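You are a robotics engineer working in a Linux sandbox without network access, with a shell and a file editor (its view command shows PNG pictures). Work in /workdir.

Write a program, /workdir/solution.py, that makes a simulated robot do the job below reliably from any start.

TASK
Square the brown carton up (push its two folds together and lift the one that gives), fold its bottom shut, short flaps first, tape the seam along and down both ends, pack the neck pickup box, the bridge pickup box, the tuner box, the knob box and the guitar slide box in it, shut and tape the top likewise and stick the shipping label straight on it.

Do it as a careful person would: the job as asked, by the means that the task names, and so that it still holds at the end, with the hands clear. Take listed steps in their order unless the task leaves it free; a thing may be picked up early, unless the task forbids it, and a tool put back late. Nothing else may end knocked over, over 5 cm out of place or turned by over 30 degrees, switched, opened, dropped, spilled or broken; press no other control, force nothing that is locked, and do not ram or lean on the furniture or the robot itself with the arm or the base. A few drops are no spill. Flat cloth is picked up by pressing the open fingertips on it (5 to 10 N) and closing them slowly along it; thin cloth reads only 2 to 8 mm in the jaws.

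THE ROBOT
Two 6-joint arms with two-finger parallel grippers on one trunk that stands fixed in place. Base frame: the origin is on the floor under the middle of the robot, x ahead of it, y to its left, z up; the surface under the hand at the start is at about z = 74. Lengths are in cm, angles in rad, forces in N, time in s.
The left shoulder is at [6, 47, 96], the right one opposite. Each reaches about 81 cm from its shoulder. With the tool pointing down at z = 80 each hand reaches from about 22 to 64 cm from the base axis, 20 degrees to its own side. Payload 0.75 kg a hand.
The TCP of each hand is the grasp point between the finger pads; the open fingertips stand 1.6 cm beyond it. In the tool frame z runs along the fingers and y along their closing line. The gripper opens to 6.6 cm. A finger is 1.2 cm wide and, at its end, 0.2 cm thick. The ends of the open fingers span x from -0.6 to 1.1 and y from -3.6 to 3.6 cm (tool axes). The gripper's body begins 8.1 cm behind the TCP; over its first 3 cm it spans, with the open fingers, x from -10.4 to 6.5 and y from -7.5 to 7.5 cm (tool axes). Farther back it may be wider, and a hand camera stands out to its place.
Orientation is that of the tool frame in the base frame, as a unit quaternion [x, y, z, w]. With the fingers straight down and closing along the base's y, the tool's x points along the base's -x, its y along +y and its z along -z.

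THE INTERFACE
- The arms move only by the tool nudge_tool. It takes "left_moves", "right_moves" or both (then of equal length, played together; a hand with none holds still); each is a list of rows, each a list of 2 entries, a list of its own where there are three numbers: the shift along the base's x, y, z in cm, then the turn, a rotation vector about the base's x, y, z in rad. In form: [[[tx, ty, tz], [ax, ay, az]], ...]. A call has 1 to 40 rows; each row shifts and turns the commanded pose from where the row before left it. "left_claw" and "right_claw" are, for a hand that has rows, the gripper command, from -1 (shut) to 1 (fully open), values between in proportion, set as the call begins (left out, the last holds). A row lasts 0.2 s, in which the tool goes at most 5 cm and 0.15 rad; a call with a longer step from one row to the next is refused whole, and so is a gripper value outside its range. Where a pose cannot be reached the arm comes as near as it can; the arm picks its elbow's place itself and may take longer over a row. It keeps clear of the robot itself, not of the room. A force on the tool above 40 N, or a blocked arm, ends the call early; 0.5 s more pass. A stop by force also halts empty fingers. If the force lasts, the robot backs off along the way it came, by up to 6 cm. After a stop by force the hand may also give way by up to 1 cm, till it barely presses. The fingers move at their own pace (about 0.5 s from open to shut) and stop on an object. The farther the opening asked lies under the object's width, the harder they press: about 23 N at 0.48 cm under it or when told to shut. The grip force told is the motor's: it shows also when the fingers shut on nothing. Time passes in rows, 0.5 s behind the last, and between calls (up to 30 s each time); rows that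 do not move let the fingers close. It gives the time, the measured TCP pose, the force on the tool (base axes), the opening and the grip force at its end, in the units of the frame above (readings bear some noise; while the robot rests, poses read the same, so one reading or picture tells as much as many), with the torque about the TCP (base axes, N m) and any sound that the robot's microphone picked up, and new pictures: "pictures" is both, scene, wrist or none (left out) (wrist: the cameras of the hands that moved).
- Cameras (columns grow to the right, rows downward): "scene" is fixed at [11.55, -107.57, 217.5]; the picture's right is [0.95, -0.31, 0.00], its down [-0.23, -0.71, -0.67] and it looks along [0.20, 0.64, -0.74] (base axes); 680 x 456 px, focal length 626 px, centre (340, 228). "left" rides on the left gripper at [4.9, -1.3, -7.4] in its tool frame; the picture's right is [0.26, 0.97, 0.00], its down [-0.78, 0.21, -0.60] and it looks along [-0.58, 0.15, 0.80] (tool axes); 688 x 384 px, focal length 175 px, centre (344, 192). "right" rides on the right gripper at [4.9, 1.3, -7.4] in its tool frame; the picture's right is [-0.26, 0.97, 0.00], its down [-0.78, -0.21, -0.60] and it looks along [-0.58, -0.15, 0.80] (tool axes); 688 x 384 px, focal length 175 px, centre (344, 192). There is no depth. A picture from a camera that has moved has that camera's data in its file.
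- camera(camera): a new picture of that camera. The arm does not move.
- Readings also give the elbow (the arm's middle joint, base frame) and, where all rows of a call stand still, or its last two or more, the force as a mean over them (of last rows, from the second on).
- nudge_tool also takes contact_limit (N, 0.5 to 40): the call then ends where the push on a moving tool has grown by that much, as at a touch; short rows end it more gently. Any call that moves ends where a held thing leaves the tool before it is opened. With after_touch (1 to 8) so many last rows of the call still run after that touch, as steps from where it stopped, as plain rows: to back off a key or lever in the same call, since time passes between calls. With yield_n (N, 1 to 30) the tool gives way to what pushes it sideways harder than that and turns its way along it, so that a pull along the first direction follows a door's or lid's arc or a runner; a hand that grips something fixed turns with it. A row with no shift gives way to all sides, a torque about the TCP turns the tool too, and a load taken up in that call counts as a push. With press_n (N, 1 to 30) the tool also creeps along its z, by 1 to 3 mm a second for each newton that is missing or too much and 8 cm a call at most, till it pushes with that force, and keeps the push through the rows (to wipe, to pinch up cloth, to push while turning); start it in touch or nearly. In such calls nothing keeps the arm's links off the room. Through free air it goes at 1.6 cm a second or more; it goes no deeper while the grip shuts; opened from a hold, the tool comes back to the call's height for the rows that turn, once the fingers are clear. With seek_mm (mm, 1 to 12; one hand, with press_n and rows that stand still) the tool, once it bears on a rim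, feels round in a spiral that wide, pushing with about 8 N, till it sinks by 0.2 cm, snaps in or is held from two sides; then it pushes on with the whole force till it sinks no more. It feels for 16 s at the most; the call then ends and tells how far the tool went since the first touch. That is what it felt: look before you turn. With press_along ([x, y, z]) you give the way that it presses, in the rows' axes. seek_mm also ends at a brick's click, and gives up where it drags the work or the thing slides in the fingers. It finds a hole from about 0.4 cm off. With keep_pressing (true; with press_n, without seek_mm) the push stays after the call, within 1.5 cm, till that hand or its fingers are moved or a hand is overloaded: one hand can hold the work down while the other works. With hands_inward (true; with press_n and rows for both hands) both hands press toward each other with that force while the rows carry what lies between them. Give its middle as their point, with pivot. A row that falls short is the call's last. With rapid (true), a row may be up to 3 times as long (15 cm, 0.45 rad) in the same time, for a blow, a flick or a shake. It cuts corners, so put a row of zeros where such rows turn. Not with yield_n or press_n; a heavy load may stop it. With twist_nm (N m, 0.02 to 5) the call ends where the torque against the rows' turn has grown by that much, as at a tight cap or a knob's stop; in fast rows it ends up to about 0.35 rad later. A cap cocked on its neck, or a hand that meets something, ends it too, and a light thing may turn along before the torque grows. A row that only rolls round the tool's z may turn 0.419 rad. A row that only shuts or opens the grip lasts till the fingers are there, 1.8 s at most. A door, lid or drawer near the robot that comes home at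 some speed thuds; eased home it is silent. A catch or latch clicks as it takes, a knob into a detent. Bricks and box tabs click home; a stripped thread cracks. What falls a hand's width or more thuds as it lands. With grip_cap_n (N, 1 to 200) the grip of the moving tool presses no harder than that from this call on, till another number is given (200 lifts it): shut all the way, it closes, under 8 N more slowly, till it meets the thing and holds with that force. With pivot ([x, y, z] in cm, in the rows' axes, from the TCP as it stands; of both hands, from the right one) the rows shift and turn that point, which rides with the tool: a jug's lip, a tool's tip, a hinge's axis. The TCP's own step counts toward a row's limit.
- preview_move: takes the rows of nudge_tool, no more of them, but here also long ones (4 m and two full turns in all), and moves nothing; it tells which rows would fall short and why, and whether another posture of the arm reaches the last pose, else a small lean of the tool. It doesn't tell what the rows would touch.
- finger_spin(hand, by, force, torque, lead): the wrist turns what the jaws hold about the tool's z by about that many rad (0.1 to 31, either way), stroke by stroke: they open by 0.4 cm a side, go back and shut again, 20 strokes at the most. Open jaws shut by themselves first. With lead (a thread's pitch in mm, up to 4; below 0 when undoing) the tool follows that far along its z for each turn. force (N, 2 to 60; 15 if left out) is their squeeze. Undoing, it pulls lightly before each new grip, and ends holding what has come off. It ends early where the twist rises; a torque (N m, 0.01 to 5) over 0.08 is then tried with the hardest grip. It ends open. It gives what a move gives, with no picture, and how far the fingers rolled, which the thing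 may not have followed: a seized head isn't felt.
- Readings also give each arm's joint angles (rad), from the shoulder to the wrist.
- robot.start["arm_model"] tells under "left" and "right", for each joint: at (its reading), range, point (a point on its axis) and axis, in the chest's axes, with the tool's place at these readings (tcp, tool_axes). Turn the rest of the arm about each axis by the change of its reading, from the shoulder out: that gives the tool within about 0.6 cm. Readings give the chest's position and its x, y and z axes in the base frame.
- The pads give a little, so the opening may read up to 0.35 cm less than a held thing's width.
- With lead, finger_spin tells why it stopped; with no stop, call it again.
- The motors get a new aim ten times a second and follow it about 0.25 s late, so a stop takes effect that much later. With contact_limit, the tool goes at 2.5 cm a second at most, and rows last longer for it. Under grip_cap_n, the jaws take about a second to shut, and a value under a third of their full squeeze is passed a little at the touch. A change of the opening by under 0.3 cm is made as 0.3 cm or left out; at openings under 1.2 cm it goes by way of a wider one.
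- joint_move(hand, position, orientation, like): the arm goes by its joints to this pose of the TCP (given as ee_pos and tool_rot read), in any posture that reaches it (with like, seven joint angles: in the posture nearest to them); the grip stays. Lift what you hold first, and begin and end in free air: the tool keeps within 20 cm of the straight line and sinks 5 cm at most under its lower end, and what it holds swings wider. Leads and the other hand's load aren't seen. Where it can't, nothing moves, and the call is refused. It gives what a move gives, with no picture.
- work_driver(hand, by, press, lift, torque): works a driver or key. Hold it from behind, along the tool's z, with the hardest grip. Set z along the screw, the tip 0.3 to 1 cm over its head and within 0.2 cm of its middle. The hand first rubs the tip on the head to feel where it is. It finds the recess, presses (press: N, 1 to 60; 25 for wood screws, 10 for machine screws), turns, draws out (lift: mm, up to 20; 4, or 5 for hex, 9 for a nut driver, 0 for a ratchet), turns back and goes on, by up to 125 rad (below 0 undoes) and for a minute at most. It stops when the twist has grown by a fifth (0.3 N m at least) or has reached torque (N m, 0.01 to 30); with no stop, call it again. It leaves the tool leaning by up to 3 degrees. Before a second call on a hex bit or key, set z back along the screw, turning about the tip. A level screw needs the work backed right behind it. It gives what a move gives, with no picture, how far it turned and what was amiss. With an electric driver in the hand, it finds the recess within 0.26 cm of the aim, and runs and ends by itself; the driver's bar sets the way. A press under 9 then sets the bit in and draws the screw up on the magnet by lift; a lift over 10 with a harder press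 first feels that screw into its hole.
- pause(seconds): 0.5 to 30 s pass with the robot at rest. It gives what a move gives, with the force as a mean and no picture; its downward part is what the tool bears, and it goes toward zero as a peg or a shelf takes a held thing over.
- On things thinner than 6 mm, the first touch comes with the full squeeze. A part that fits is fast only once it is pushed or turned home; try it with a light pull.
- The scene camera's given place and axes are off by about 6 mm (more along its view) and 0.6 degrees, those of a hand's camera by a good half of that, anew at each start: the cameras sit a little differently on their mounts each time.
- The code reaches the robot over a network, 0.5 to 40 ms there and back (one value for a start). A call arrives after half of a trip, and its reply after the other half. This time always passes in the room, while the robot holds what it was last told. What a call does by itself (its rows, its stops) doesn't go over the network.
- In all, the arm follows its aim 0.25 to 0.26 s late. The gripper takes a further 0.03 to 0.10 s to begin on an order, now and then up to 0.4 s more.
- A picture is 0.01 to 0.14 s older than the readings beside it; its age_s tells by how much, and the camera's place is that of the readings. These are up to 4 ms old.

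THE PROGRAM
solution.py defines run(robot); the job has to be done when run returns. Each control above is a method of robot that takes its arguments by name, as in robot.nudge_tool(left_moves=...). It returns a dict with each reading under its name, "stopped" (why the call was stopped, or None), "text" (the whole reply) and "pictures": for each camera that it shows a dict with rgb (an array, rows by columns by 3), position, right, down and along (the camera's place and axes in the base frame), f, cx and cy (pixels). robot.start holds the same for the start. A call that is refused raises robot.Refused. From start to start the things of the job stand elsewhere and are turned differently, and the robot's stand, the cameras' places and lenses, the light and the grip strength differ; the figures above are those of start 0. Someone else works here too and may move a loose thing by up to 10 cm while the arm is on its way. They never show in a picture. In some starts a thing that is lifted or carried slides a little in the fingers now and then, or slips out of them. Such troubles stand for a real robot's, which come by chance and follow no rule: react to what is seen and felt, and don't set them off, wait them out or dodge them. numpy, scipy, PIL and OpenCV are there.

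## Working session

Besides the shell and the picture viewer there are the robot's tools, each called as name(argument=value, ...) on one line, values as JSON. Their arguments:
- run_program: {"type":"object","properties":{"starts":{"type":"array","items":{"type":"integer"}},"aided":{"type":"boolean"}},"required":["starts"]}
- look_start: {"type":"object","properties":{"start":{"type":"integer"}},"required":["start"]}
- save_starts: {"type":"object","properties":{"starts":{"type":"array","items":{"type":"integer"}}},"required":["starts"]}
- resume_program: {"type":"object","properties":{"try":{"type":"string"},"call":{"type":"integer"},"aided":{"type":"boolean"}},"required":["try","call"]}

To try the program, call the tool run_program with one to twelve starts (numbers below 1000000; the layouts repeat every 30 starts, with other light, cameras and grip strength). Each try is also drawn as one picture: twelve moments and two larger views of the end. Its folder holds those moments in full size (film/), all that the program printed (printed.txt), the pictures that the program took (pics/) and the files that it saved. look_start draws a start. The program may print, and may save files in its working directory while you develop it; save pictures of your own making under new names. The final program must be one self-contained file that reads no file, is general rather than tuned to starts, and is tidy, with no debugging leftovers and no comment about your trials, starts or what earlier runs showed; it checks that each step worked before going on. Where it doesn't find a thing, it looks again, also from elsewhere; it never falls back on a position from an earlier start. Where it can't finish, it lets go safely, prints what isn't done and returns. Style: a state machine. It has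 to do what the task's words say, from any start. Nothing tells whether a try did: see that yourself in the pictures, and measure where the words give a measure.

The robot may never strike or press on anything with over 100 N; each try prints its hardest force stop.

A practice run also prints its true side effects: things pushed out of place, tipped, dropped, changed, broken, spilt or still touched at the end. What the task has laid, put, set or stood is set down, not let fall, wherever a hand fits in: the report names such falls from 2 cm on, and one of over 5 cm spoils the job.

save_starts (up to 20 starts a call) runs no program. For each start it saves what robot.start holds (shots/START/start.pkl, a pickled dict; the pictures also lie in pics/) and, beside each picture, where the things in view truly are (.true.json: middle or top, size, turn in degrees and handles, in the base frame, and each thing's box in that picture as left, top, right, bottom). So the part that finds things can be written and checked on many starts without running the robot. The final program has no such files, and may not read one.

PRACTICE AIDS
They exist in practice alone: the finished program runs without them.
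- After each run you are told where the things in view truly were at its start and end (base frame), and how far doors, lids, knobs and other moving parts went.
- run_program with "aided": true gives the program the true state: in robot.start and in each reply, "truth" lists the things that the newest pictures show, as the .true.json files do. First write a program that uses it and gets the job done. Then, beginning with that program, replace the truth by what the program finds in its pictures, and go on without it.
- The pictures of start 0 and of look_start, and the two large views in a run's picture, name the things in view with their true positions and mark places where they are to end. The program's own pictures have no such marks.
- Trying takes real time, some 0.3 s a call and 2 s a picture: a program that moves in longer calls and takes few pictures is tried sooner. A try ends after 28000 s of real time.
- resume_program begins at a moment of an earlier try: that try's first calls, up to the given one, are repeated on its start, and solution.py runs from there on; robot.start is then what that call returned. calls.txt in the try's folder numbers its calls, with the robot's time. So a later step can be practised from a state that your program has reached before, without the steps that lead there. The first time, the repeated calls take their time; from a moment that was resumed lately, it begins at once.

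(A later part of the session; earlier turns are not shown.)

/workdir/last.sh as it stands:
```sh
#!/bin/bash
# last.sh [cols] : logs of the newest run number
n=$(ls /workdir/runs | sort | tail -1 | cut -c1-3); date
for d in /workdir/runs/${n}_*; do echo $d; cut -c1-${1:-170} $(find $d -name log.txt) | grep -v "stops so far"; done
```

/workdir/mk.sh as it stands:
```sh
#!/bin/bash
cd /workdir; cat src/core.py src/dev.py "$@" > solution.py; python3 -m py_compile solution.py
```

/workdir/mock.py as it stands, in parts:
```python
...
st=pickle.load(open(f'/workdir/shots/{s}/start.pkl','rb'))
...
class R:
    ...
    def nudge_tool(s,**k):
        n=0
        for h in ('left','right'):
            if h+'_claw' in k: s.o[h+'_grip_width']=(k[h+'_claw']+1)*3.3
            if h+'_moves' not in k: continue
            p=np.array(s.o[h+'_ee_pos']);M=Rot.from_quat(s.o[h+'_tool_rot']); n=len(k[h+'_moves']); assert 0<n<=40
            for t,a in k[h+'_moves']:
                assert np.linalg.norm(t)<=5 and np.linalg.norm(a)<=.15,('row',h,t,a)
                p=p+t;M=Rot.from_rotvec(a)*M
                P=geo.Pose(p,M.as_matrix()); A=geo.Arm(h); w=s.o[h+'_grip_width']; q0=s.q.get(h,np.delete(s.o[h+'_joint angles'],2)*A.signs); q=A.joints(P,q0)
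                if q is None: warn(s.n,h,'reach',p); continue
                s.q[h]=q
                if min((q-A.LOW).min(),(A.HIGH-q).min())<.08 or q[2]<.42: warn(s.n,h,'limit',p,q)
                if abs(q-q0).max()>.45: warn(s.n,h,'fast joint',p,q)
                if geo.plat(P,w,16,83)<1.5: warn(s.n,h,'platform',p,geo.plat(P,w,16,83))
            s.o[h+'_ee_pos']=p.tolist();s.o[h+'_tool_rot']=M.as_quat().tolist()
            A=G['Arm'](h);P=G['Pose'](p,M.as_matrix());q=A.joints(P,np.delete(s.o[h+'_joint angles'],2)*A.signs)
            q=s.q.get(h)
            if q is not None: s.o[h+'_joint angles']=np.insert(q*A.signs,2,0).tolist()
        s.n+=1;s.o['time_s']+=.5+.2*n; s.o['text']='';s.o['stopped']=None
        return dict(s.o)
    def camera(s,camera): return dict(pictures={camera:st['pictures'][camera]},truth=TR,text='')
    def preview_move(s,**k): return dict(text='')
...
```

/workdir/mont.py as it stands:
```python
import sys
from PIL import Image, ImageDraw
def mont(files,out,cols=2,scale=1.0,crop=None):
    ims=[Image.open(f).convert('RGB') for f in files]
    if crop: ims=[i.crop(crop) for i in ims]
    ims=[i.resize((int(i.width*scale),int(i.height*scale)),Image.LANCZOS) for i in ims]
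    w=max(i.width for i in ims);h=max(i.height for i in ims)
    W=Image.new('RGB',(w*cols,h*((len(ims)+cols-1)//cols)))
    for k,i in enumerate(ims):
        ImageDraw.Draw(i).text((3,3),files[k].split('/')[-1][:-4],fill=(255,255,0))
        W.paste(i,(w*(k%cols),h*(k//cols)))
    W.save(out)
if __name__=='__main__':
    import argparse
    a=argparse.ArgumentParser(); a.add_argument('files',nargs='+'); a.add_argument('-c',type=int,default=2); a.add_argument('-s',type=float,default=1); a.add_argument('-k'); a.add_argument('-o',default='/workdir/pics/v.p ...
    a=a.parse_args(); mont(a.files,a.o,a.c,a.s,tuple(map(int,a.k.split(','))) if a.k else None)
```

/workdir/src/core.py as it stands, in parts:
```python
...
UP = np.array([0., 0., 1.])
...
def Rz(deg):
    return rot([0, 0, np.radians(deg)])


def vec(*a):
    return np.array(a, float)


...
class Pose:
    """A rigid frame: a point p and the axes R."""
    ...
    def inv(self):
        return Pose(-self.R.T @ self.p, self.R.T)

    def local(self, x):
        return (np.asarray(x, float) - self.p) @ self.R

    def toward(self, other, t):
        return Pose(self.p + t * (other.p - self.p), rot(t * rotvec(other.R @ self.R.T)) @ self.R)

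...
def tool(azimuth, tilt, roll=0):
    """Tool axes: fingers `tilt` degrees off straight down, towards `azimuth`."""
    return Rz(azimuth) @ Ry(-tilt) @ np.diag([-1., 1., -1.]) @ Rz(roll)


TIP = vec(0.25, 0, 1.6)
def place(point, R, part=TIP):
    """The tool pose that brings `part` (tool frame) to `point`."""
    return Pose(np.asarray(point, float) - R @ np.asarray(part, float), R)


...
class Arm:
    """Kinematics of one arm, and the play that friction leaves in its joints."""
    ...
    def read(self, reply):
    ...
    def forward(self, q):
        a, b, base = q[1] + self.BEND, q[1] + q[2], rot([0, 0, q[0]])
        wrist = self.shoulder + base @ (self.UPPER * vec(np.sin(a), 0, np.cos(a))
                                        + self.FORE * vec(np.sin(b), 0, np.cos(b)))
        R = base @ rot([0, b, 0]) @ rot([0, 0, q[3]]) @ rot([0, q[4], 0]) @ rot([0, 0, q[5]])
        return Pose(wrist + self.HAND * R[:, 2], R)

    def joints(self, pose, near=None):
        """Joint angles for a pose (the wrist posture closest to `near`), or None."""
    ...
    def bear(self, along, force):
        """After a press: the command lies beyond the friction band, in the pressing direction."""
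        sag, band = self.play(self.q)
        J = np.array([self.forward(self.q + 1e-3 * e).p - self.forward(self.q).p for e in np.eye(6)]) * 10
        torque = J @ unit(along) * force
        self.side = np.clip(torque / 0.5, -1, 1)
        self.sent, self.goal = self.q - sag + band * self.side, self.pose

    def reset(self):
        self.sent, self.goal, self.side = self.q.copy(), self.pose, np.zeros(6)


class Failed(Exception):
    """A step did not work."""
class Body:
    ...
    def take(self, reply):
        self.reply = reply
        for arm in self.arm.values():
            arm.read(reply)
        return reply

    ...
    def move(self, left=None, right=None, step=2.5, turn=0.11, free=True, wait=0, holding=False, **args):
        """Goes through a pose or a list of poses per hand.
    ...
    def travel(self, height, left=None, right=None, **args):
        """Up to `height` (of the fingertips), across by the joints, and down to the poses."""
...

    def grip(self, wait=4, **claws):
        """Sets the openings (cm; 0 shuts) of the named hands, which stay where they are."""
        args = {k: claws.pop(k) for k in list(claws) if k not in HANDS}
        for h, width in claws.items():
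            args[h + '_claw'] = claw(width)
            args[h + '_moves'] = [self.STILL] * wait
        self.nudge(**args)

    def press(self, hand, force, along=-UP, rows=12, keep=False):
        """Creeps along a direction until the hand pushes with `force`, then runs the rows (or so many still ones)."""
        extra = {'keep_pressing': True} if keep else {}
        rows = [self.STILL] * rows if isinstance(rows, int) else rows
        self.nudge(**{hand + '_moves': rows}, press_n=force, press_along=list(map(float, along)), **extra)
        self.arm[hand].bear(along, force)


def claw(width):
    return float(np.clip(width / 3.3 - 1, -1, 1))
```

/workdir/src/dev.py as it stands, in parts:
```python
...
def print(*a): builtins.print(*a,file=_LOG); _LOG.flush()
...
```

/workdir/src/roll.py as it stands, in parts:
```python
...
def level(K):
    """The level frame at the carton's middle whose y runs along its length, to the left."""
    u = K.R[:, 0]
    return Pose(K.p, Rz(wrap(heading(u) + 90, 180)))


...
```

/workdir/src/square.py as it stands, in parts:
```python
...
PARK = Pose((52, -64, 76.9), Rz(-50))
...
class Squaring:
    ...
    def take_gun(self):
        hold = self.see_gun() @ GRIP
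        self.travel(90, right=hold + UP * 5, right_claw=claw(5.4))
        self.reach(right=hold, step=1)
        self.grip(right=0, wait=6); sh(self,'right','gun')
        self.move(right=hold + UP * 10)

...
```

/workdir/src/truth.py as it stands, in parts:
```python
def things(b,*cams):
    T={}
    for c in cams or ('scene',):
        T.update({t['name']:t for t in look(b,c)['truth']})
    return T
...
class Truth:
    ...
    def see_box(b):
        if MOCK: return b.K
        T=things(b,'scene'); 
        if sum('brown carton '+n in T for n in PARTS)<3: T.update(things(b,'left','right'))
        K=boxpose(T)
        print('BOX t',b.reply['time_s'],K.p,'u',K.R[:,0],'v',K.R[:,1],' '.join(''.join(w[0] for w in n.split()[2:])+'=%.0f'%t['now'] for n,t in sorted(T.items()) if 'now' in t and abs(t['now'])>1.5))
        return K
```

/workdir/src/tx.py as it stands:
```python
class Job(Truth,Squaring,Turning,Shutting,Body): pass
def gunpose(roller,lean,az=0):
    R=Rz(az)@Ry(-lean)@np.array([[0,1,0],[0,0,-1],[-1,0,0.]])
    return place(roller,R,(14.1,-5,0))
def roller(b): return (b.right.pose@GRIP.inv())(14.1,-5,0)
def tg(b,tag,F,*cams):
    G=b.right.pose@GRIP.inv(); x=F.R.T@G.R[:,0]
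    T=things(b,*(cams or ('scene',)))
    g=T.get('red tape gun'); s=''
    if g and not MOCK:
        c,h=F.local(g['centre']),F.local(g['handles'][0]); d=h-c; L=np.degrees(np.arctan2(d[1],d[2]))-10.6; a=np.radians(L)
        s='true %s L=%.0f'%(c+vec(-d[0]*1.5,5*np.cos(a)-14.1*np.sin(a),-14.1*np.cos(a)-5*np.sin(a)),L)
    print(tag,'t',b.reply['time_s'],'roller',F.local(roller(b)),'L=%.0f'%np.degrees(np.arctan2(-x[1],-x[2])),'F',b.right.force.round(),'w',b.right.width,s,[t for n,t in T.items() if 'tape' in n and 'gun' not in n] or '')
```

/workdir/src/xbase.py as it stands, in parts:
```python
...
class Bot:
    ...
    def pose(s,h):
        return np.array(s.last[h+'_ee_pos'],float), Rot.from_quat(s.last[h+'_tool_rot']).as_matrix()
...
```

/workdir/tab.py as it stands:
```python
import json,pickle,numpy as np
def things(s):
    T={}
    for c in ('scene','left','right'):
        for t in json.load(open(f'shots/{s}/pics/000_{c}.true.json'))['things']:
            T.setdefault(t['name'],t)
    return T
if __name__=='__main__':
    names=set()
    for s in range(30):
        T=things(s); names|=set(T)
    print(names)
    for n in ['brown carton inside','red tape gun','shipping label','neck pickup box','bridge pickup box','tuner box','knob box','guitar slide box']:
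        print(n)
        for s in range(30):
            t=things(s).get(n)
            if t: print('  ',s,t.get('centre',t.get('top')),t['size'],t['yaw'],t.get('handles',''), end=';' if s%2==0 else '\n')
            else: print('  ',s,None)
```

```bash
cd /workdir; cat > src/t2.py <<'E'
GRIP=place((-5.4,-1.76,-.8),tool(0,0,180),(0,0,0))
def run(robot):
    b=Job(robot); b.K=Pose((43.3,-.8,87.1),Rz(-95)); b.see_gun=lambda:PARK
    try:
        F=level(b.see_box())
        b.travel(100,right=place((44,-52,100),tool(-40,10)))
        b.take_gun()
        at=lambda y,z,lean:F@gunpose((0,y,z),lean,-90)@GRIP
        b.move(right=b.right.goal+UP*16)
        P=at(-19,6,-25); A=b.right; qa=A.q; qb=A.joints(P,vec(.5,0,2,0,-1,0)); print(qa,qb)
        b.move(right=[A.forward(qa+(qb-qa)*t) for t in np.linspace(0,1,12)[1:]]); print(A.q); tg(b,'near',F)
        for L in (-25,-40,-55,-70,-85):
            b.move(right=at(-14.5,0,L))
            b.press('right',6,F.R[:,1]); hit='rip' in b.reply['text']; tg(b,'wall %d'%L,F)
            b.press('right',6,F.R[:,1],rows=[[[0,0,.4],[0,0,0]]]*4); hit=hit or 'rip' in b.reply['text']; tg(b,'up',F)
            if hit: break
            b.move(right=b.right.goal-F.R[:,1]*2)
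        b.press('right',6,F.R[:,1],rows=[[[0,0,.4],[0,0,0]]]*6); tg(b,'up',F); b.see_box()
        y=F.local(roller(b))[1]
        b.move(right=[at(y+.3,5.2,L*.8),at(y+1,5.6,L*.4),at(y+2,5.6,0)],step=.5,free=False); tg(b,'edge',F)
        b.press('right',6); tg(b,'top',F)
        b.press('right',6,rows=[[list(F.R[:,1]*.5),[0,0,0]]]*14); tg(b,'along',F); b.see_box()
        _,y,z=F.local(roller(b))
        for L in (-12,-24,-36,-48):
            b.move(right=at(y,z,L),free=False); tg(b,'tip %d'%L,F,'scene','left')
        b.move(right=b.right.goal+UP*4,step=.5,free=False); tg(b,'lift',F); b.see_box()
    except (Failed,AssertionError) as e: print('FAILED',repr(e)); b.see_box()
E
./mk.sh src/square.py src/truth.py src/roll.py src/shut.py src/tx.py src/t2.py; python3 mock.py 7 r; cat /tmp/mock/log.txt | head -5
```

```text
mock: fast joint right ['travel:281', 'move:244'] [ 35.19 -14.79  96.21] [ 0.84  0.28  1.52 -0.    1.33  0.83]
mock: fast joint right ['move:244', 'nudge:223'] [ 54.27 -28.7  107.47] [ 0.34 -0.02  1.98  1.89  0.06 -2.57]
mock: limit right ['move:244', 'nudge:223'] [ 53.66 -28.03 107.81] [ 0.38 -0.04  2.02  3.06  0.08 -3.64]
mock: limit right ['move:244', 'nudge:223'] [ 41.74 -29.17 106.8 ] [ 0.89 -0.1   2.4   4.28  1.16 -3.44]
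mock: limit right ['press:295', 'nudge:223'] [ 42.07 -26.22 103.52] [ 0.95  0.06  2.35  4.3   1.23 -3.37]
mock: limit right ['press:295', 'nudge:223'] [ 42.07 -26.22 103.92] [ 0.95  0.04  2.35  4.3   1.22 -3.38]
mock: limit right ['move:244', 'nudge:223'] [ 41.75 -28.79 105.27] [ 0.9  -0.05  2.41  4.28  1.18 -3.4 ]
mock: limit right ['move:244', 'nudge:223'] [ 41.74 -29.26 103.  ] [ 0.89  0.    2.44  4.25  1.21 -3.24]
mock: limit right ['press:295', 'nudge:223'] [ 41.56 -30.28  99.51] [ 0.87  0.09  2.5   4.17  1.27 -2.91]
mock: limit right ['press:295', 'nudge:223'] [ 41.56 -30.28  99.91] [ 0.87  0.08  2.5   4.18  1.26 -2.93]
mock: limit right ['move:244', 'nudge:223'] [ 41.21 -32.8  101.15] [ 0.81 -0.02  2.56  4.14  1.21 -2.95]
mock: limit right ['move:244', 'nudge:223'] [ 41.27 -32.9   98.85] [ 0.81  0.07  2.58  4.11  1.27 -2.77]
mock: limit right ['press:295', 'nudge:223'] [ 41.29 -33.11  95.24] [ 0.79  0.23  2.6   4.05  1.37 -2.44]
mock: limit right ['press:295', 'nudge:223'] [ 41.29 -33.11  95.64] [ 0.79  0.21  2.6   4.06  1.36 -2.46]
mock: limit right ['move:244', 'nudge:223'] [ 40.91 -35.6   96.85] [ 0.73  0.12  2.66  4.    1.32 -2.46]
mock: limit right ['move:244', 'nudge:223'] [ 41.21 -34.83  94.58] [ 0.74  0.24  2.64  3.98  1.39 -2.3 ]
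mock: limit right ['press:295', 'nudge:223'] [ 41.36 -34.22  90.51] [ 0.75  0.45  2.6   3.98  1.52 -1.99]
mock: limit right ['press:295', 'nudge:223'] [ 41.36 -34.22  90.91] [ 0.75  0.43  2.6   3.98  1.5  -2.  ]
mock: limit right ['move:244', 'nudge:223'] [ 40.97 -36.69  92.19] [ 0.68  0.36  2.68  3.91  1.5  -2.  ]
mock: limit right ['move:244', 'nudge:223'] [ 41.19 -35.81  89.42] [ 0.7   0.5   2.63  3.93  1.56 -1.85]
mock: limit right ['press:295', 'nudge:223'] [ 41.28 -34.64  85.03] [ 0.74  0.71  2.54  3.97  1.64 -1.58]
mock: limit right ['press:295', 'nudge:223'] [ 41.28 -34.64  85.43] [ 0.74  0.69  2.55  3.97  1.63 -1.59]
mock: limit right ['move:244', 'nudge:223'] [ 40.69 -37.27  85.63] [ 0.66  0.67  2.63  3.9   1.65 -1.59]
mock: limit right ['press:295', 'nudge:223'] [ 40.69 -37.27  86.03] [ 0.66  0.65  2.63  3.9   1.64 -1.59]
mock: limit right ['move:244', 'nudge:223'] [ 40.38 -37.48  88.39] [ 0.66  0.52  2.68  3.9   1.57 -1.68]
mock: limit right ['move:244', 'nudge:223'] [ 41.22 -30.85 105.88] [ 0.87 -0.13  2.46  4.28  1.14 -3.23]
mock: limit right ['press:295', 'nudge:223'] [ 42.24 -18.97 111.42] [ 1.07  0.06  2.    4.52  1.23 -4.21]
mock: limit right ['press:295', 'nudge:223'] [ 42.28 -18.47 111.42] [ 1.08  0.08  1.98  4.52  1.23 -4.21]
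mock: limit right ['move:244', 'nudge:223'] [ 42.78 -13.81 112.12] [ 1.12  0.2   1.8   4.55  1.26 -4.18]
mock: limit right ['move:244', 'nudge:223'] [ 42.55 -18.5  110.2 ] [ 1.07  0.09  2.01  4.49  1.22 -3.8 ]
mock: limit right ['move:244', 'nudge:223'] [ 42.25 -21.89 107.85] [ 1.03  0.05  2.16  4.42  1.22 -3.48]
mock: limit right ['move:244', 'nudge:223'] [ 42.07 -24.69 104.25] [ 0.98  0.07  2.29  4.35  1.23 -3.13]
mock: limit right ['move:244', 'nudge:223'] [ 42.05 -25.86 104.12] [ 0.96  0.05  2.33  4.32  1.23 -2.97]
mock ok 37 calls 82 s
gun r tip [ 47.18 -61.14  74.45] F [-0.  1.  0.] w 0.0
[-0.33  0.25  1.33  0.    1.53 -2.6 ] [ 0.85 -0.23  2.41  1.17 -1.07 -0.42]
[ 0.86 -0.19  2.44  4.27  1.11 -3.49]
near t 23.5 roller [  0.21 -18.95   4.96] L=-25 F [-0.  1.  0.] w 0.0  
wall -25 t 27.5 roller [  0.34 -14.21   0.14] L=-25 F [-0.  1.  0.] w 0.0  
```

```bash
cd /workdir; python3 - <<'E'
s=open('src/core.py').read()
s=s.replace('''    def grip(self, wait=4''','''    def swing(self, hand, pose, bend):
        """Goes by the joints to a pose, with the wrist bent down (1) or up (-1)."""
        arm = self.arm[hand]
        q = arm.joints(pose, vec(0, 0, 0, 0, bend, 0))
        if q is None:
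            raise Failed('the %s hand cannot reach %s' % (hand, pose.p.round()))
        self.take(self.robot.joint_move(hand=hand, position=pose.p.tolist(), like=np.insert(q * arm.signs, 2, 0).tolist(),
                                        orientation=Rotation.from_matrix(pose.R).as_quat().tolist()))
        arm.reset()

    def grip(self, wait=4''')
open('src/core.py','w').write(s)
s=open('mock.py').read()
s=s.replace("    def camera(","""    def joint_move(s,hand,position,orientation,like):
        s.o[hand+'_ee_pos']=position; s.o[hand+'_tool_rot']=orientation; s.o[hand+'_joint angles']=like; s.q[hand]=np.delete(like,2)*geo.Arm(hand).signs; s.n+=1; s.o['time_s']+=4
        return dict(s.o)
    def camera(""")
open('mock.py','w').write(s)
s=open('src/t2.py').read()
i=s.index("        P=at(-19"); j=s.index("        for L in (-25")
s=s[:i]+"        b.move(right=Pose((46,-42,108),b.right.goal.R)); b.swing('right',at(-22,6,-25),-1); print(b.right.q); tg(b,'near',F)\n"+s[j:]
open('src/t2.py','w').write(s)
E
./mk.sh src/square.py src/truth.py src/roll.py src/shut.py src/tx.py src/t2.py; python3 mock.py 7 r; cat /tmp/mock/log.txt | head -3
```

```text
mock: fast joint right ['travel:281', 'move:244'] [ 35.19 -14.79  96.21] [ 0.84  0.28  1.52 -0.    1.33  0.83]
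mock ok 38 calls 81 s
gun r tip [ 47.18 -61.14  74.45] F [-0.  1.  0.] w 0.0
[ 0.77 -0.31  2.48  1.11 -1.   -0.4 ]
near t 22.5 roller [  0. -22.   6.] L=-25 F [-0.  1.  0.] w 0.0  
```

resume_program(try="059_start7", call=110, aided=true)

```text
start 7: the program crashed; ended at 184 s after 10 calls; force stops 0; side effects: ship carton back bottom is still touched; ship carton front bottom is still touched; ship gun is still touched; picture: runs/063_start7/film.png
truly, at the start (base frame, cm): neck pickup box middle [34.3, 33.8, 75.8], turned -113.0 degrees; brown carton inside top [44.3, 14.0, 82.3], turned -90.0 degrees; bridge pickup box middle [49.5, 39.4, 75.8], turned 130.0 degrees; tuner box middle [37.9, 51.3, 75.7], turned 65.0 degrees; knob box middle [52.6, 52.6, 75.3], turned -135.0 degrees; guitar slide box middle [56.0, -43.1, 75.5], turned 74.0 degrees; shipping label middle [59.3, 38.0, 81.5], turned -90.0 degrees; brown carton back bottom flap middle [39.7, -2.0, 75.1], turned to 0.0 degrees (shut 90.0, open 0.0); brown carton right bottom flap middle [40.1, -5.0, 74.5], turned to -0.0 degrees (shut 90.0, open 0.0); brown carton front bottom flap middle [39.7, 14.0, 74.2], turned to 0.0 degrees (shut 90.0, open 0.0); brown carton left bottom flap middle [40.1, 17.0, 74.8], turned to 0.0 degrees (shut 90.0, open 0.0); brown carton back wall middle [48.8, -2.0, 75.1], turned to 178.0 degrees (shut 90.0, open 0.0); brown carton right wall middle [48.8, -5.0, 74.5], turned to 2.0 degrees (shut 90.0, open 0.0); brown carton left wall middle [48.8, 17.0, 74.8], turned to 2.0 degrees (shut 90.0, open 0.0); brown carton back top flap middle [57.9, -2.0, 75.1], turned to 0.0 degrees (shut 90.0, open 0.0); brown carton right top flap middle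 [57.5, -5.0, 74.5], turned to -0.0 degrees (shut 90.0, open 0.0)
truly, at the end (base frame, cm): brown carton middle [35.2, -0.3, 87.1], turned -95.0 degrees; brown carton inside top [43.3, -1.1, 91.6], turned -95.0 degrees; tuner box middle [37.9, 51.3, 75.7], turned 65.0 degrees; guitar slide box middle [56.0, -43.1, 75.5], turned 74.0 degrees; brown carton left bottom flap middle [44.1, 6.2, 91.8], turned to 89.7 degrees (shut 90.0, open 0.0); brown carton back bottom flap middle [47.5, -1.1, 92.2], turned to 90.0 degrees (shut 90.0, open 0.0); brown carton front bottom flap middle [39.2, -0.7, 92.3], turned to 88.8 degrees (shut 90.0, open 0.0); red tape gun middle [51.0, -44.5, 106.4], turned -48.0 degrees; brown carton left wall middle [44.3, 10.3, 87.1], turned to 91.3 degrees (shut 90.0, open 0.0); brown carton back wall middle [51.5, -1.4, 87.1], turned to 88.7 degrees (shut 90.0, open 0.0); brown carton right bottom flap middle [42.6, -8.0, 91.8], turned to 89.7 degrees (shut 90.0, open 0.0); brown carton right wall middle [42.4, -12.0, 87.1], turned to 91.3 degrees (shut 90.0, open 0.0); brown carton front top flap middle [34.9, -0.3, 78.0], turned to -3.0 degrees (shut 90.0, open 0.0); brown carton right top flap middle [42.3, -12.0, 78.4], turned to -0.0 degrees (shut 90.0, open 0.0); carton leaflet middle [85.7, 6.0, 87.3], turned -90.0 degrees
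truly, parts that move: brown carton back bottom flap turns from 90 (shut) to 0 (open) degrees: 0 at the start, 0 to 90 on the way, 90 at the end; brown carton right bottom flap turns from 90 (shut) to 0 (open) degrees: -0 at the start, -0 to 89.7 on the way, 89.7 at the end; brown carton front bottom flap turns from 90 (shut) to 0 (open) degrees: 0 at the start, 0 to 88.8 on the way, 88.8 at the end; brown carton left bottom flap turns from 90 (shut) to 0 (open) degrees: 0 at the start, 0 to 89.7 on the way, 89.7 at the end; brown carton back wall turns from 90 (shut) to 0 (open) degrees: 178 at the start, 88.7 to 178 on the way, 88.7 at the end; brown carton right wall turns from 90 (shut) to 0 (open) degrees: 2 at the start, 2 to 91.3 on the way, 91.3 at the end; brown carton left wall turns from 90 (shut) to 0 (open) degrees: 2 at the start, 2 to 91.3 on the way, 91.3 at the end; brown carton back top flap turns from 90 (shut) to 0 (open) degrees: 0 at the start, 0 to 0 on the way, 0 at the end
Traceback (most recent call last):
  File "solution.py", line 600, in run
    b.move(right=Pose((46,-42,108),b.right.goal.R)); b.swing('right',at(-22,6,-25),-1); print(b.right.q); tg(b,'near',F)
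                                                     ~~~~~~~^^^^^^^^^^^^^^^^^^^^^^^^^^
  File "solution.py", line 289, in swing
    self.take(self.robot.joint_move(hand=hand, position=pose.p.tolist(), like=np.insert(q * arm.signs, 2, 0).tolist(),
              ~~~~~~~~~~~~~~~~~~~~~^^^^^^^^^^^^^^^^^^^^^^^^^^^^^^^^^^^^^^^^^^^^^^^^^^^^^^^^^^^^^^^^^^^^^^^^^^^^^^^^^^^
Refused: it found no way there; nothing moved
```

```bash
cd /workdir; ./last.sh 200
```

```text
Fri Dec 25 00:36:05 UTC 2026
/workdir/runs/063_start7
BOX t 162.6 [43.29 -0.86 87.13] u [-0.08 -1.    0.  ] v [-0. -0. -1.] bbf=90 bw=89 fbf=88 ftf=-3 lbf=90 lw=91 rbf=90 rw=91
gun r tip [ 47.22 -61.28  74.44] F [ 4. -2. -1.] w 2.17
```

```bash
cd /workdir; python3 - <<'E'
s=open('src/core.py').read()
i=s.index("    def swing("); j=s.index("    def grip(self, wait=4")
s=s[:i]+'''    def swing(self, hand, pose, bend, **args):
        """Goes by the joints to a pose, with the wrist bent down (1) or up (-1)."""
        arm = self.arm[hand]
        start, end = arm.joints(arm.goal, arm.q), arm.joints(pose, vec(0, 0, 0, 0, bend, 0))
        if end is None:
            raise Failed('the %s hand cannot reach %s' % (hand, pose.p.round()))
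        stations = [start, end]
        if start[4] * end[4] < 0:
            stations[1:1] = [np.r_[(start + t * (end - start))[:3], 0, side * .5, end[3] + end[5]] for t, side in ((.4, -bend), (.6, bend))]
        self.move(**{hand: [arm.forward(a + (b - a) * t) for a, b in zip(stations, stations[1:])
                            for t in np.linspace(0, 1, 2 + int(np.abs(b - a).max() / .35))[1:]]}, step=4, turn=.13, **args)

'''+s[j:]
open('src/core.py','w').write(s)
s=open('src/t2.py').read()
s=s.replace("        b.travel(100,right=place((44,-52,100),tool(-40,10)))\n        b.take_gun()\n","").replace("        b.move(right=b.right.goal+UP*16)\n","").replace("b.move(right=Pose((46,-42,108),b.right.goal.R)); ","")
open('src/t2.py','w').write(s)
E
./mk.sh src/square.py src/truth.py src/roll.py src/shut.py src/tx.py src/t2.py; tail -3 runs/063_start7/calls.txt
```

```text
117 179.6 s nudge_tool
118 181.5 s nudge_tool
119 183.8 s nudge_tool
```

```bash
cd /workdir; python3 - <<'E'
s=open('mock.py').read()
s=s.replace("G=runpy","""for h in ('left','right'):
    e=os.environ.get(h[0].upper()+'Q')
    if e:
        A=geo.Arm(h); q=np.array(eval(e)); P=A.forward(q); st[h+'_ee_pos']=P.p.tolist(); st[h+'_tool_rot']=Rot.from_matrix(P.R).as_quat().tolist(); st[h+'_joint angles']=np.insert(q*A.signs,2,0).tolist()
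G=runpy""")
open('mock.py','w').write(s)
E
RQ="[.12,.3,.9,0,1.95,-2.15]" python3 mock.py 7; head -3 /tmp/mock/log.txt
```

```text
mock ok 32 calls 68 s
[ 0.77 -0.31  2.48  1.12 -1.01 -0.4 ]
near t 9.8 roller [ -0.06 -22.1    5.86] L=-25 F [-0.  1.  0.] w 6.6  
wall -25 t 14.000000000000002 roller [  0.22 -14.04   0.19] L=-26 F [-0.  1.  0.] w 6.6  
```

resume_program(try="063_start7", call=119, aided=true)

```text
start 7: the program ran to its end; ended at 219 s after 34 calls; force stops 0; side effects: ship carton back bottom is still touched; ship carton front bottom is still touched; ship gun is still touched; picture: runs/064_start7/film.png
truly, at the start (base frame, cm): neck pickup box middle [34.3, 33.8, 75.8], turned -113.0 degrees; brown carton inside top [44.3, 14.0, 82.3], turned -90.0 degrees; bridge pickup box middle [49.5, 39.4, 75.8], turned 130.0 degrees; tuner box middle [37.9, 51.3, 75.7], turned 65.0 degrees; knob box middle [52.6, 52.6, 75.3], turned -135.0 degrees; guitar slide box middle [56.0, -43.1, 75.5], turned 74.0 degrees; shipping label middle [59.3, 38.0, 81.5], turned -90.0 degrees; brown carton back bottom flap middle [39.7, -2.0, 75.1], turned to 0.0 degrees (shut 90.0, open 0.0); brown carton right bottom flap middle [40.1, -5.0, 74.5], turned to -0.0 degrees (shut 90.0, open 0.0); brown carton front bottom flap middle [39.7, 14.0, 74.2], turned to 0.0 degrees (shut 90.0, open 0.0); brown carton left bottom flap middle [40.1, 17.0, 74.8], turned to 0.0 degrees (shut 90.0, open 0.0); brown carton back wall middle [48.8, -2.0, 75.1], turned to 178.0 degrees (shut 90.0, open 0.0); brown carton right wall middle [48.8, -5.0, 74.5], turned to 2.0 degrees (shut 90.0, open 0.0); brown carton left wall middle [48.8, 17.0, 74.8],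 turned to 2.0 degrees (shut 90.0, open 0.0); brown carton back top flap middle [57.9, -2.0, 75.1], turned to 0.0 degrees (shut 90.0, open 0.0); brown carton right top flap middle [57.5, -5.0, 74.5], turned to -0.0 degrees (shut 90.0, open 0.0)
truly, at the end (base frame, cm): brown carton middle [36.7, -0.4, 87.1], turned -95.0 degrees; neck pickup box middle [34.3, 33.8, 75.8], turned -113.0 degrees; brown carton inside top [44.9, -1.2, 91.4], turned -95.0 degrees; bridge pickup box middle [49.5, 39.4, 75.8], turned 130.0 degrees; tuner box middle [37.9, 51.3, 75.7], turned 65.0 degrees; knob box middle [52.6, 52.6, 75.3], turned -135.0 degrees; guitar slide box middle [56.0, -43.1, 75.5], turned 74.0 degrees; shipping label middle [59.3, 38.0, 81.5], turned -90.0 degrees; brown carton left bottom flap middle [45.7, 6.1, 91.6], turned to 90.0 degrees (shut 90.0, open 0.0); brown carton front bottom flap middle [40.9, -0.8, 92.1], turned to 90.3 degrees (shut 90.0, open 0.0); brown carton back bottom flap middle [49.1, -1.2, 91.9], turned to 90.3 degrees (shut 90.0, open 0.0); red tape gun middle [45.9, -13.7, 100.6], turned 34.0 degrees; brown carton left wall middle [45.9, 10.1, 87.0], turned to 91.1 degrees (shut 90.0, open 0.0); brown carton back wall middle [53.1, -1.6, 86.8], turned to 88.9 degrees (shut 90.0, open 0.0); brown carton right bottom flap middle [44.3, -8.1, 91.6], turned to 90.0 degrees (shut 90.0, open 0.0); brown carton left top flap middle [45.8, 10.2, 78.2], turned to 0.0 degrees (shut 90.0, open 0.0)
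truly, parts that move: brown carton back bottom flap turns from 90 (shut) to 0 (open) degrees: 0 at the start, 0 to 90.3 on the way, 90.3 at the end; brown carton right bottom flap turns from 90 (shut) to 0 (open) degrees: -0 at the start, -0 to 90 on the way, 90 at the end; brown carton front bottom flap turns from 90 (shut) to 0 (open) degrees: 0 at the start, 0 to 90.3 on the way, 90.3 at the end; brown carton left bottom flap turns from 90 (shut) to 0 (open) degrees: 0 at the start, 0 to 90 on the way, 90 at the end; brown carton back wall turns from 90 (shut) to 0 (open) degrees: 178 at the start, 88.7 to 178 on the way, 88.9 at the end; brown carton right wall turns from 90 (shut) to 0 (open) degrees: 2 at the start, 2 to 91.3 on the way, 91.1 at the end; brown carton left wall turns from 90 (shut) to 0 (open) degrees: 2 at the start, 2 to 91.3 on the way, 91.1 at the end; brown carton back top flap turns from 90 (shut) to 0 (open) degrees: 0 at the start, 0 to 0 on the way, 0 at the end
```

```bash
cd /workdir; ./last.sh 200
```

```text
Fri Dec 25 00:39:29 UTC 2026
/workdir/runs/064_start7
BOX t 183.8 [43.33 -0.85 87.12] u [-0.08 -1.    0.  ] v [-0. -0. -1.] bbf=90 bw=89 fbf=89 ftf=-3 lbf=90 lw=91 rbf=90 rw=91
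[ 0.76 -0.33  2.44  1.21 -0.94 -0.51]
near t 193.7 roller [ -0.83 -22.     6.13] L=-24 F [ 7.  6. -5.] w 2.16 true [  7.2  -22.63   4.96] L=-20 
wall -25 t 197.9 roller [  0.48 -11.71   0.09] L=-24 F [-4. -8. -1.] w 2.16 true [  8.49 -12.37  -0.84] L=-20 
up t 199.2 roller [  0.67 -11.55   0.59] L=-22 F [-1. -4. -9.] w 2.16 true [  8.81 -12.64  -0.58] L=-17 
up t 201.0 roller [  1.16 -10.6    2.27] L=-20 F [ -0.  -4. -11.] w 2.21 true [  8.91 -12.54   0.73] L=-12 
BOX t 201.0 [43.4  -0.83 87.11] u [-0.08 -1.   -0.  ] v [-0.  0. -1.] bbf=90 bw=89 fbf=89 lbf=90 lw=91 rbf=90 rw=91
edge t 206.5 roller [-1.21 -5.54  6.99] L=-6 F [-4. -8. -4.] w 2.16 true [ 6.53 -6.03  6.53] L=-3 
top t 209.5 roller [-0.83 -4.99  6.64] L=-7 F [1. 0. 5.] w 2.16 true [ 6.88 -5.5   6.16] L=-4 
along t 212.8 roller [-0.54  0.92  3.55] L=-5 F [ -1. -10.  -5.] w 2.16 true [11.56  1.05  3.42] L=-4 
BOX t 212.8 [43.4  -0.88 87.12] u [-0.08 -1.    0.  ] v [-0. -0. -1.] bbf=90 bw=89 fbf=89 ftf=-3 lbf=90 lw=91 rbf=90 rw=91
tip -12 t 213.8 roller [-0.41  1.56  3.83] L=-12 F [ 6. 13. -6.] w 2.16 true [11.1   1.3   3.49] L=-9 
tip -24 t 214.7 roller [-0.29  1.9   4.75] L=-26 F [ 5. 10. -5.] w 2.16 true [11.29  1.61  4.  ] L=-22 
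tip -36 t 215.7 roller [-0.17  2.02  6.  ] L=-38 F [ 4.  6. -1.] w 2.17 true [11.51  1.84  5.29] L=-35 
tip -48 t 216.7 roller [0.56 2.06 8.45] L=-52 F [-5. -3. 20.] w 2.17 true [13.31  1.77  7.63] L=-48 
lift t 218.8 roller [-0.17  1.11  7.74] L=-47 F [  1.   3. -11.] w 2.16 true [12.93  0.49  6.14] L=-42 
BOX t 218.8 [44.93 -0.99 86.94] u [-0.08 -1.   -0.  ] v [-0.02  0.   -1.  ] bbf=90 bw=89 fbf=90 lbf=90 lw=91 rbf=90
```

```bash
cd /workdir; cd runs/064_start7; ls pics | grep png | tr '\n' ' '; python3 ../../mont.py film/00*.png film/02*.png film/04*.png film/06*.png film/08*.png film/10*.png -c 3 -s 1
```

```text
153_scene.png 157_scene.png 160_scene.png 162_scene.png 164_scene.png 165_scene.png 167_scene.png 169_scene.png 171_scene.png 172_scene.png 174_scene.png 175_left.png 177_scene.png 178_left.png 180_scene.png 181_left.png 183_scene.png 184_left.png 186_scene.png 187_scene.png 
```

View /workdir/pics/v.png

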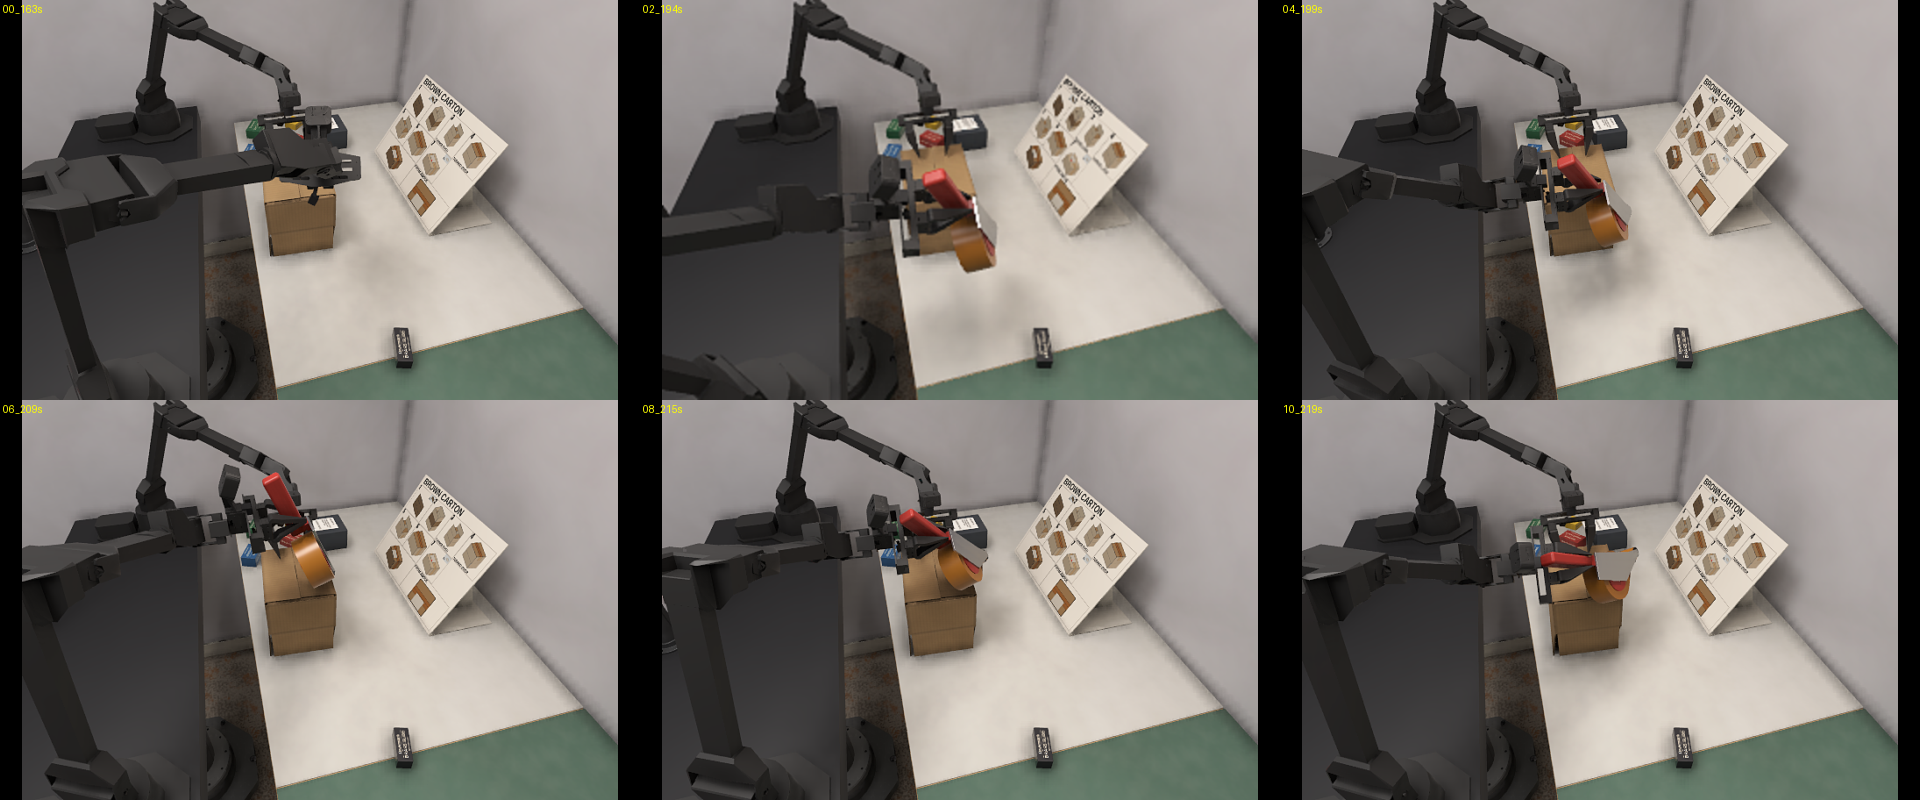

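```bash
cd /workdir; cat > src/t2.py <<'E'
GRIP=place((-4.6,-1.76,-.9),tool(0,40,180),(0,0,0))
def heard(b): return ' '.join(l for l in b.reply['text'].split('\n') if l.startswith('heard'))
def run(robot):
    b=Job(robot); b.K=Pose((43.3,-.8,87.1),Rz(-95)); b.see_gun=lambda:PARK
    try:
        F=level(b.see_box())
        b.travel(100,right=place((44,-52,100),tool(-40,10)))
        b.take_gun()
        at=lambda y,z,lean:F@gunpose((0,y,z),lean,-90)@GRIP
        b.move(right=b.right.goal+UP*16); tg(b,'lifted',F); print(b.right.pose@GRIP.inv() and (b.right.pose@GRIP.inv()).p, things(b,'scene','right').get('red tape gun'))
        b.swing('right',at(-20,6,-30),-1); print(b.right.q); tg(b,'near',F)
        for L in (-30,-45,-60,-75):
            b.move(right=at(-14.5,0,L))
            b.press('right',6,F.R[:,1]); hit=heard(b); tg(b,'wall %d'%L,F)
            b.press('right',6,F.R[:,1],rows=[[[0,0,.4],[0,0,0]]]*4); hit=hit or heard(b); tg(b,'up',F)
            if hit: break
            b.move(right=b.right.goal-F.R[:,1]*2)
        b.press('right',6,F.R[:,1],rows=[[[0,0,.4],[0,0,0]]]*6); tg(b,'up',F); b.see_box()
        y=F.local(roller(b))[1]
        b.move(right=[at(y+.3,5.2,L*.8),at(y+1,5.6,L*.4),at(y+2,5.6,0)],step=.5,free=False); tg(b,'edge',F)
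        b.press('right',6); tg(b,'top',F)
        b.press('right',6,rows=[[list(F.R[:,1]*.5),[0,0,0]]]*14); tg(b,'along',F); b.see_box()
        _,y,z=F.local(roller(b))
        for L in (-12,-24,-36,-48):
            b.move(right=at(y,z,L),free=False); tg(b,'tip %d'%L,F,'scene','left')
        b.move(right=b.right.goal+UP*4,step=.5,free=False); tg(b,'lift',F); b.see_box()
    except (Failed,AssertionError) as e: print('FAILED',repr(e)); b.see_box()
E
./mk.sh src/square.py src/truth.py src/roll.py src/shut.py src/tx.py src/t2.py; python3 mock.py 7 r
```

```text
mock: fast joint right ['travel:281', 'move:244'] [ 35.19 -14.79  96.21] [ 0.84  0.28  1.52 -0.    1.33  0.83]
mock: limit right ['move:244', 'nudge:223'] [ 41.52 -30.54  98.84] [ 0.46 -0.28  2.46 -2.53  0.09  3.39]
mock: fast joint right ['move:244', 'nudge:223'] [ 41.52 -30.54  98.84] [ 0.46 -0.28  2.46 -2.53  0.09  3.39]
mock: limit right ['press:307', 'nudge:223'] [ 41.58 -30.84  97.48] [ 0.41 -0.23  2.52 -3.27  0.23  4.17]
mock: limit right ['press:307', 'nudge:223'] [ 41.58 -30.84  97.88] [ 0.41 -0.25  2.52 -3.28  0.21  4.18]
mock: limit right ['move:244', 'nudge:223'] [ 41.11 -33.2   98.84] [ 0.32 -0.32  2.54 -3.76  0.18  4.62]
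mock: limit right ['move:244', 'nudge:223'] [ 41.22 -33.18  96.6 ] [ 0.28 -0.23  2.59 -3.65  0.37  4.54]
mock: limit right ['press:307', 'nudge:223'] [ 41.36 -33.12  93.3 ] [ 0.22 -0.03  2.67 -3.59  0.77  4.52]
mock: limit right ['press:307', 'nudge:223'] [ 41.36 -33.12  93.7 ] [ 0.22 -0.05  2.66 -3.6   0.75  4.53]
mock: limit right ['move:244', 'nudge:223'] [ 40.84 -35.41  94.68] [ 0.11 -0.12  2.68 -3.77  0.72  4.65]
mock: limit right ['move:244', 'nudge:223'] [ 41.   -35.06  92.27] [ 0.1   0.04  2.7  -3.7   0.92  4.59]
mock: limit right ['press:307', 'nudge:223'] [ 41.75 -34.2   88.8 ] [ 0.1   0.37  2.67 -3.64  1.32  4.55]
mock: limit right ['press:307', 'nudge:223'] [ 41.75 -34.2   89.2 ] [ 0.1   0.35  2.67 -3.65  1.3   4.56]
mock: limit right ['move:244', 'nudge:223'] [ 41.31 -36.43  90.5 ] [-0.01  0.27  2.7  -3.76  1.27  4.61]
mock: limit right ['press:307', 'nudge:223'] [ 41.31 -36.43  90.9 ] [-0.01  0.25  2.7  -3.77  1.25  4.62]
mock: limit right ['move:244', 'nudge:223'] [ 41.32 -36.35  93.58] [-0.01  0.1   2.7  -3.79  1.12  4.7 ]
mock: fast joint right ['move:244', 'nudge:223'] [ 41.63 -31.58 103.73] [ 0.39 -0.39  2.42 -5.3   0.04  6.18]
mock: limit right ['move:244', 'nudge:223'] [ 42.12 -25.81 108.06] [ 0.72 -0.26  2.05 -7.02  0.63  7.72]
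mock: limit right ['press:307', 'nudge:223'] [ 42.62 -18.63 111.2 ] [ 0.95  0.02  1.61 -7.11  1.13  7.55]
mock: limit right ['press:307', 'nudge:223'] [ 42.67 -18.13 111.2 ] [ 0.96  0.04  1.59 -7.11  1.14  7.55]
mock: limit right ['move:244', 'nudge:223'] [ 43.04 -13.85 111.6 ] [ 0.99  0.12  1.49 -7.1   1.1   7.64]
mock: limit right ['move:244', 'nudge:223'] [ 42.8  -17.49 109.92] [ 0.9  -0.05  1.77 -7.1   0.83  7.81]
mock: limit right ['move:244', 'nudge:223'] [ 42.51 -20.71 107.53] [ 0.8  -0.18  2.02 -7.16  0.54  8.02]
mock: limit right ['move:244', 'nudge:223'] [ 42.22 -23.42 104.6 ] [ 0.68 -0.24  2.24 -7.55  0.24  8.54]
mock: fast joint right ['move:244', 'nudge:223'] [ 42.07 -24.67 102.97] [ 0.62 -0.24  2.34 -8.38  0.16  9.43]
mock: limit right ['move:244', 'nudge:223'] [ 42.34 -24.49 104.07] [ 0.62 -0.25  2.32 -8.27  0.15  9.31]
mock ok 36 calls 75 s
```

```bash
cd /workdir; python3 - <<'E'
s=open('src/core.py').read()
s=s.replace('''

def claw(width):''','''
    def rub(self, hand, poses, force, along=-UP, keep=False, **args):
        """Goes through poses while pushing with `force` along a direction."""
        extra = {'keep_pressing': True} if keep else {}
        self.move(**{hand: poses}, free=False, press_n=force, press_along=list(map(float, along)), **extra, **args)
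        self.arm[hand].bear(along, force)


def claw(width):''')
open('src/core.py','w').write(s)
s=open('src/t2.py').read()
s=s.replace("""        F=level(b.see_box())
        b.travel(100,right=place((44,-52,100),tool(-40,10)))
""","""        F=level(b.see_box())
        b.travel(100,right=place((44,-52,100),tool(-40,10)))
        G=Pose((46,-10,F.p[2]),Rz(36)); rel=F.inv()@b.left.pose
        for i in range(4):
            b.rub('left',[F.toward(G,(i+t)/4)@rel for t in (.5,1)],7,step=.5,turn=.04,keep=True); b.K=F.toward(G,(i+1)/4)@Pose(R=Rz(-90)); K=level(b.see_box()); print(K.local(b.left.pose(TIP)),K.yaw)
        b.press('left',10,keep=True,rows=5)
        F=level(b.see_box())
""").replace("b.swing('right',at(-20,6,-30),-1)","b.swing('right',at(-20,6,-30),1)")
open('src/t2.py','w').write(s)
E
./mk.sh src/square.py src/truth.py src/roll.py src/shut.py src/tx.py src/t2.py; python3 - <<'E'
import sys; sys.path.insert(0,'/workdir')
from geo import *
print(Arm('left').joints(Pose((43.3,-.8,87.1),Rz(-5))@place((0,4.6,5.8),tool(-90,35))).tolist())
E
LQ="[-0.72,0.02,1.66,-0.53,0.98,0.3]" python3 mock.py 7 r
```

```text
[-0.676019253566821, 0.5475596627645697, 1.2857457740584408, -0.5925988039012875, 1.0237315520646524, 1.2237714237305957]
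mock: fast joint right ['travel:281', 'move:244'] [ 35.19 -14.79  96.21] [ 0.84  0.28  1.52 -0.    1.33  0.83]
mock ok 41 calls 85 s
```

resume_program(try="059_start7", call=110, aided=true)

```text
start 7: the program ran to its end; ended at 249 s after 72 calls; force stops 0; side effects: ship carton back bottom is still touched; ship carton front bottom is still touched; ship gun is still touched; picture: runs/065_start7/film.png
truly, at the start (base frame, cm): neck pickup box middle [34.3, 33.8, 75.8], turned -113.0 degrees; brown carton inside top [44.3, 14.0, 82.3], turned -90.0 degrees; bridge pickup box middle [49.5, 39.4, 75.8], turned 130.0 degrees; tuner box middle [37.9, 51.3, 75.7], turned 65.0 degrees; knob box middle [52.6, 52.6, 75.3], turned -135.0 degrees; guitar slide box middle [56.0, -43.1, 75.5], turned 74.0 degrees; shipping label middle [59.3, 38.0, 81.5], turned -90.0 degrees; brown carton back bottom flap middle [39.7, -2.0, 75.1], turned to 0.0 degrees (shut 90.0, open 0.0); brown carton right bottom flap middle [40.1, -5.0, 74.5], turned to -0.0 degrees (shut 90.0, open 0.0); brown carton front bottom flap middle [39.7, 14.0, 74.2], turned to 0.0 degrees (shut 90.0, open 0.0); brown carton left bottom flap middle [40.1, 17.0, 74.8], turned to 0.0 degrees (shut 90.0, open 0.0); brown carton back wall middle [48.8, -2.0, 75.1], turned to 178.0 degrees (shut 90.0, open 0.0); brown carton right wall middle [48.8, -5.0, 74.5], turned to 2.0 degrees (shut 90.0, open 0.0); brown carton left wall middle [48.8, 17.0, 74.8], turned to 2.0 degrees (shut 90.0, open 0.0); brown carton back top flap middle [57.9, -2.0, 75.1], turned to 0.0 degrees (shut 90.0, open 0.0); brown carton right top flap middle [57.5, -5.0, 74.5], turned to -0.0 degrees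 (shut 90.0, open 0.0)
truly, at the end (base frame, cm): brown carton middle [34.2, -8.5, 87.1], turned -88.0 degrees; neck pickup box middle [34.3, 33.8, 75.8], turned -113.0 degrees; brown carton inside top [42.4, -8.2, 91.6], turned -88.0 degrees; bridge pickup box middle [49.5, 39.4, 75.8], turned 130.0 degrees; tuner box middle [37.9, 51.3, 75.7], turned 65.0 degrees; guitar slide box middle [56.0, -43.1, 75.5], turned 74.0 degrees; shipping label middle [59.3, 38.0, 81.5], turned -90.0 degrees; brown carton back bottom flap middle [46.5, -7.4, 92.4], turned to 87.7 degrees (shut 90.0, open 0.0); brown carton front bottom flap middle [38.3, -8.3, 92.3], turned to 88.7 degrees (shut 90.0, open 0.0); brown carton left bottom flap middle [42.3, -0.8, 91.8], turned to 89.7 degrees (shut 90.0, open 0.0); red tape gun middle [43.7, -31.3, 99.7], turned 98.0 degrees; brown carton right bottom flap middle [42.4, -15.0, 91.8], turned to 89.7 degrees (shut 90.0, open 0.0); brown carton back wall middle [50.5, -7.3, 87.1], turned to 87.7 degrees (shut 90.0, open 0.0); brown carton left wall middle [42.0, 3.3, 87.1], turned to 92.3 degrees (shut 90.0, open 0.0); brown carton right wall middle [42.8, -19.1, 87.1], turned to 92.3 degrees (shut 90.0, open 0.0); brown carton front top flap middle [34.2, -8.5, 78.0], turned to 0.1 degrees (shut 90.0, open 0.0)
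truly, parts that move: brown carton back bottom flap turns from 90 (shut) to 0 (open) degrees: 0 at the start, 0 to 90.3 on the way, 87.7 at the end; brown carton right bottom flap turns from 90 (shut) to 0 (open) degrees: -0 at the start, -0 to 90 on the way, 89.7 at the end; brown carton front bottom flap turns from 90 (shut) to 0 (open) degrees: 0 at the start, 0 to 90.3 on the way, 88.7 at the end; brown carton left bottom flap turns from 90 (shut) to 0 (open) degrees: 0 at the start, 0 to 90 on the way, 89.7 at the end; brown carton back wall turns from 90 (shut) to 0 (open) degrees: 178 at the start, 87.7 to 178 on the way, 87.7 at the end; brown carton right wall turns from 90 (shut) to 0 (open) degrees: 2 at the start, 2 to 92.3 on the way, 92.3 at the end; brown carton left wall turns from 90 (shut) to 0 (open) degrees: 2 at the start, 2 to 92.3 on the way, 92.3 at the end; brown carton back top flap turns from 90 (shut) to 0 (open) degrees: 0 at the start, -2.7 to 1.4 on the way, -1.5 at the end
```

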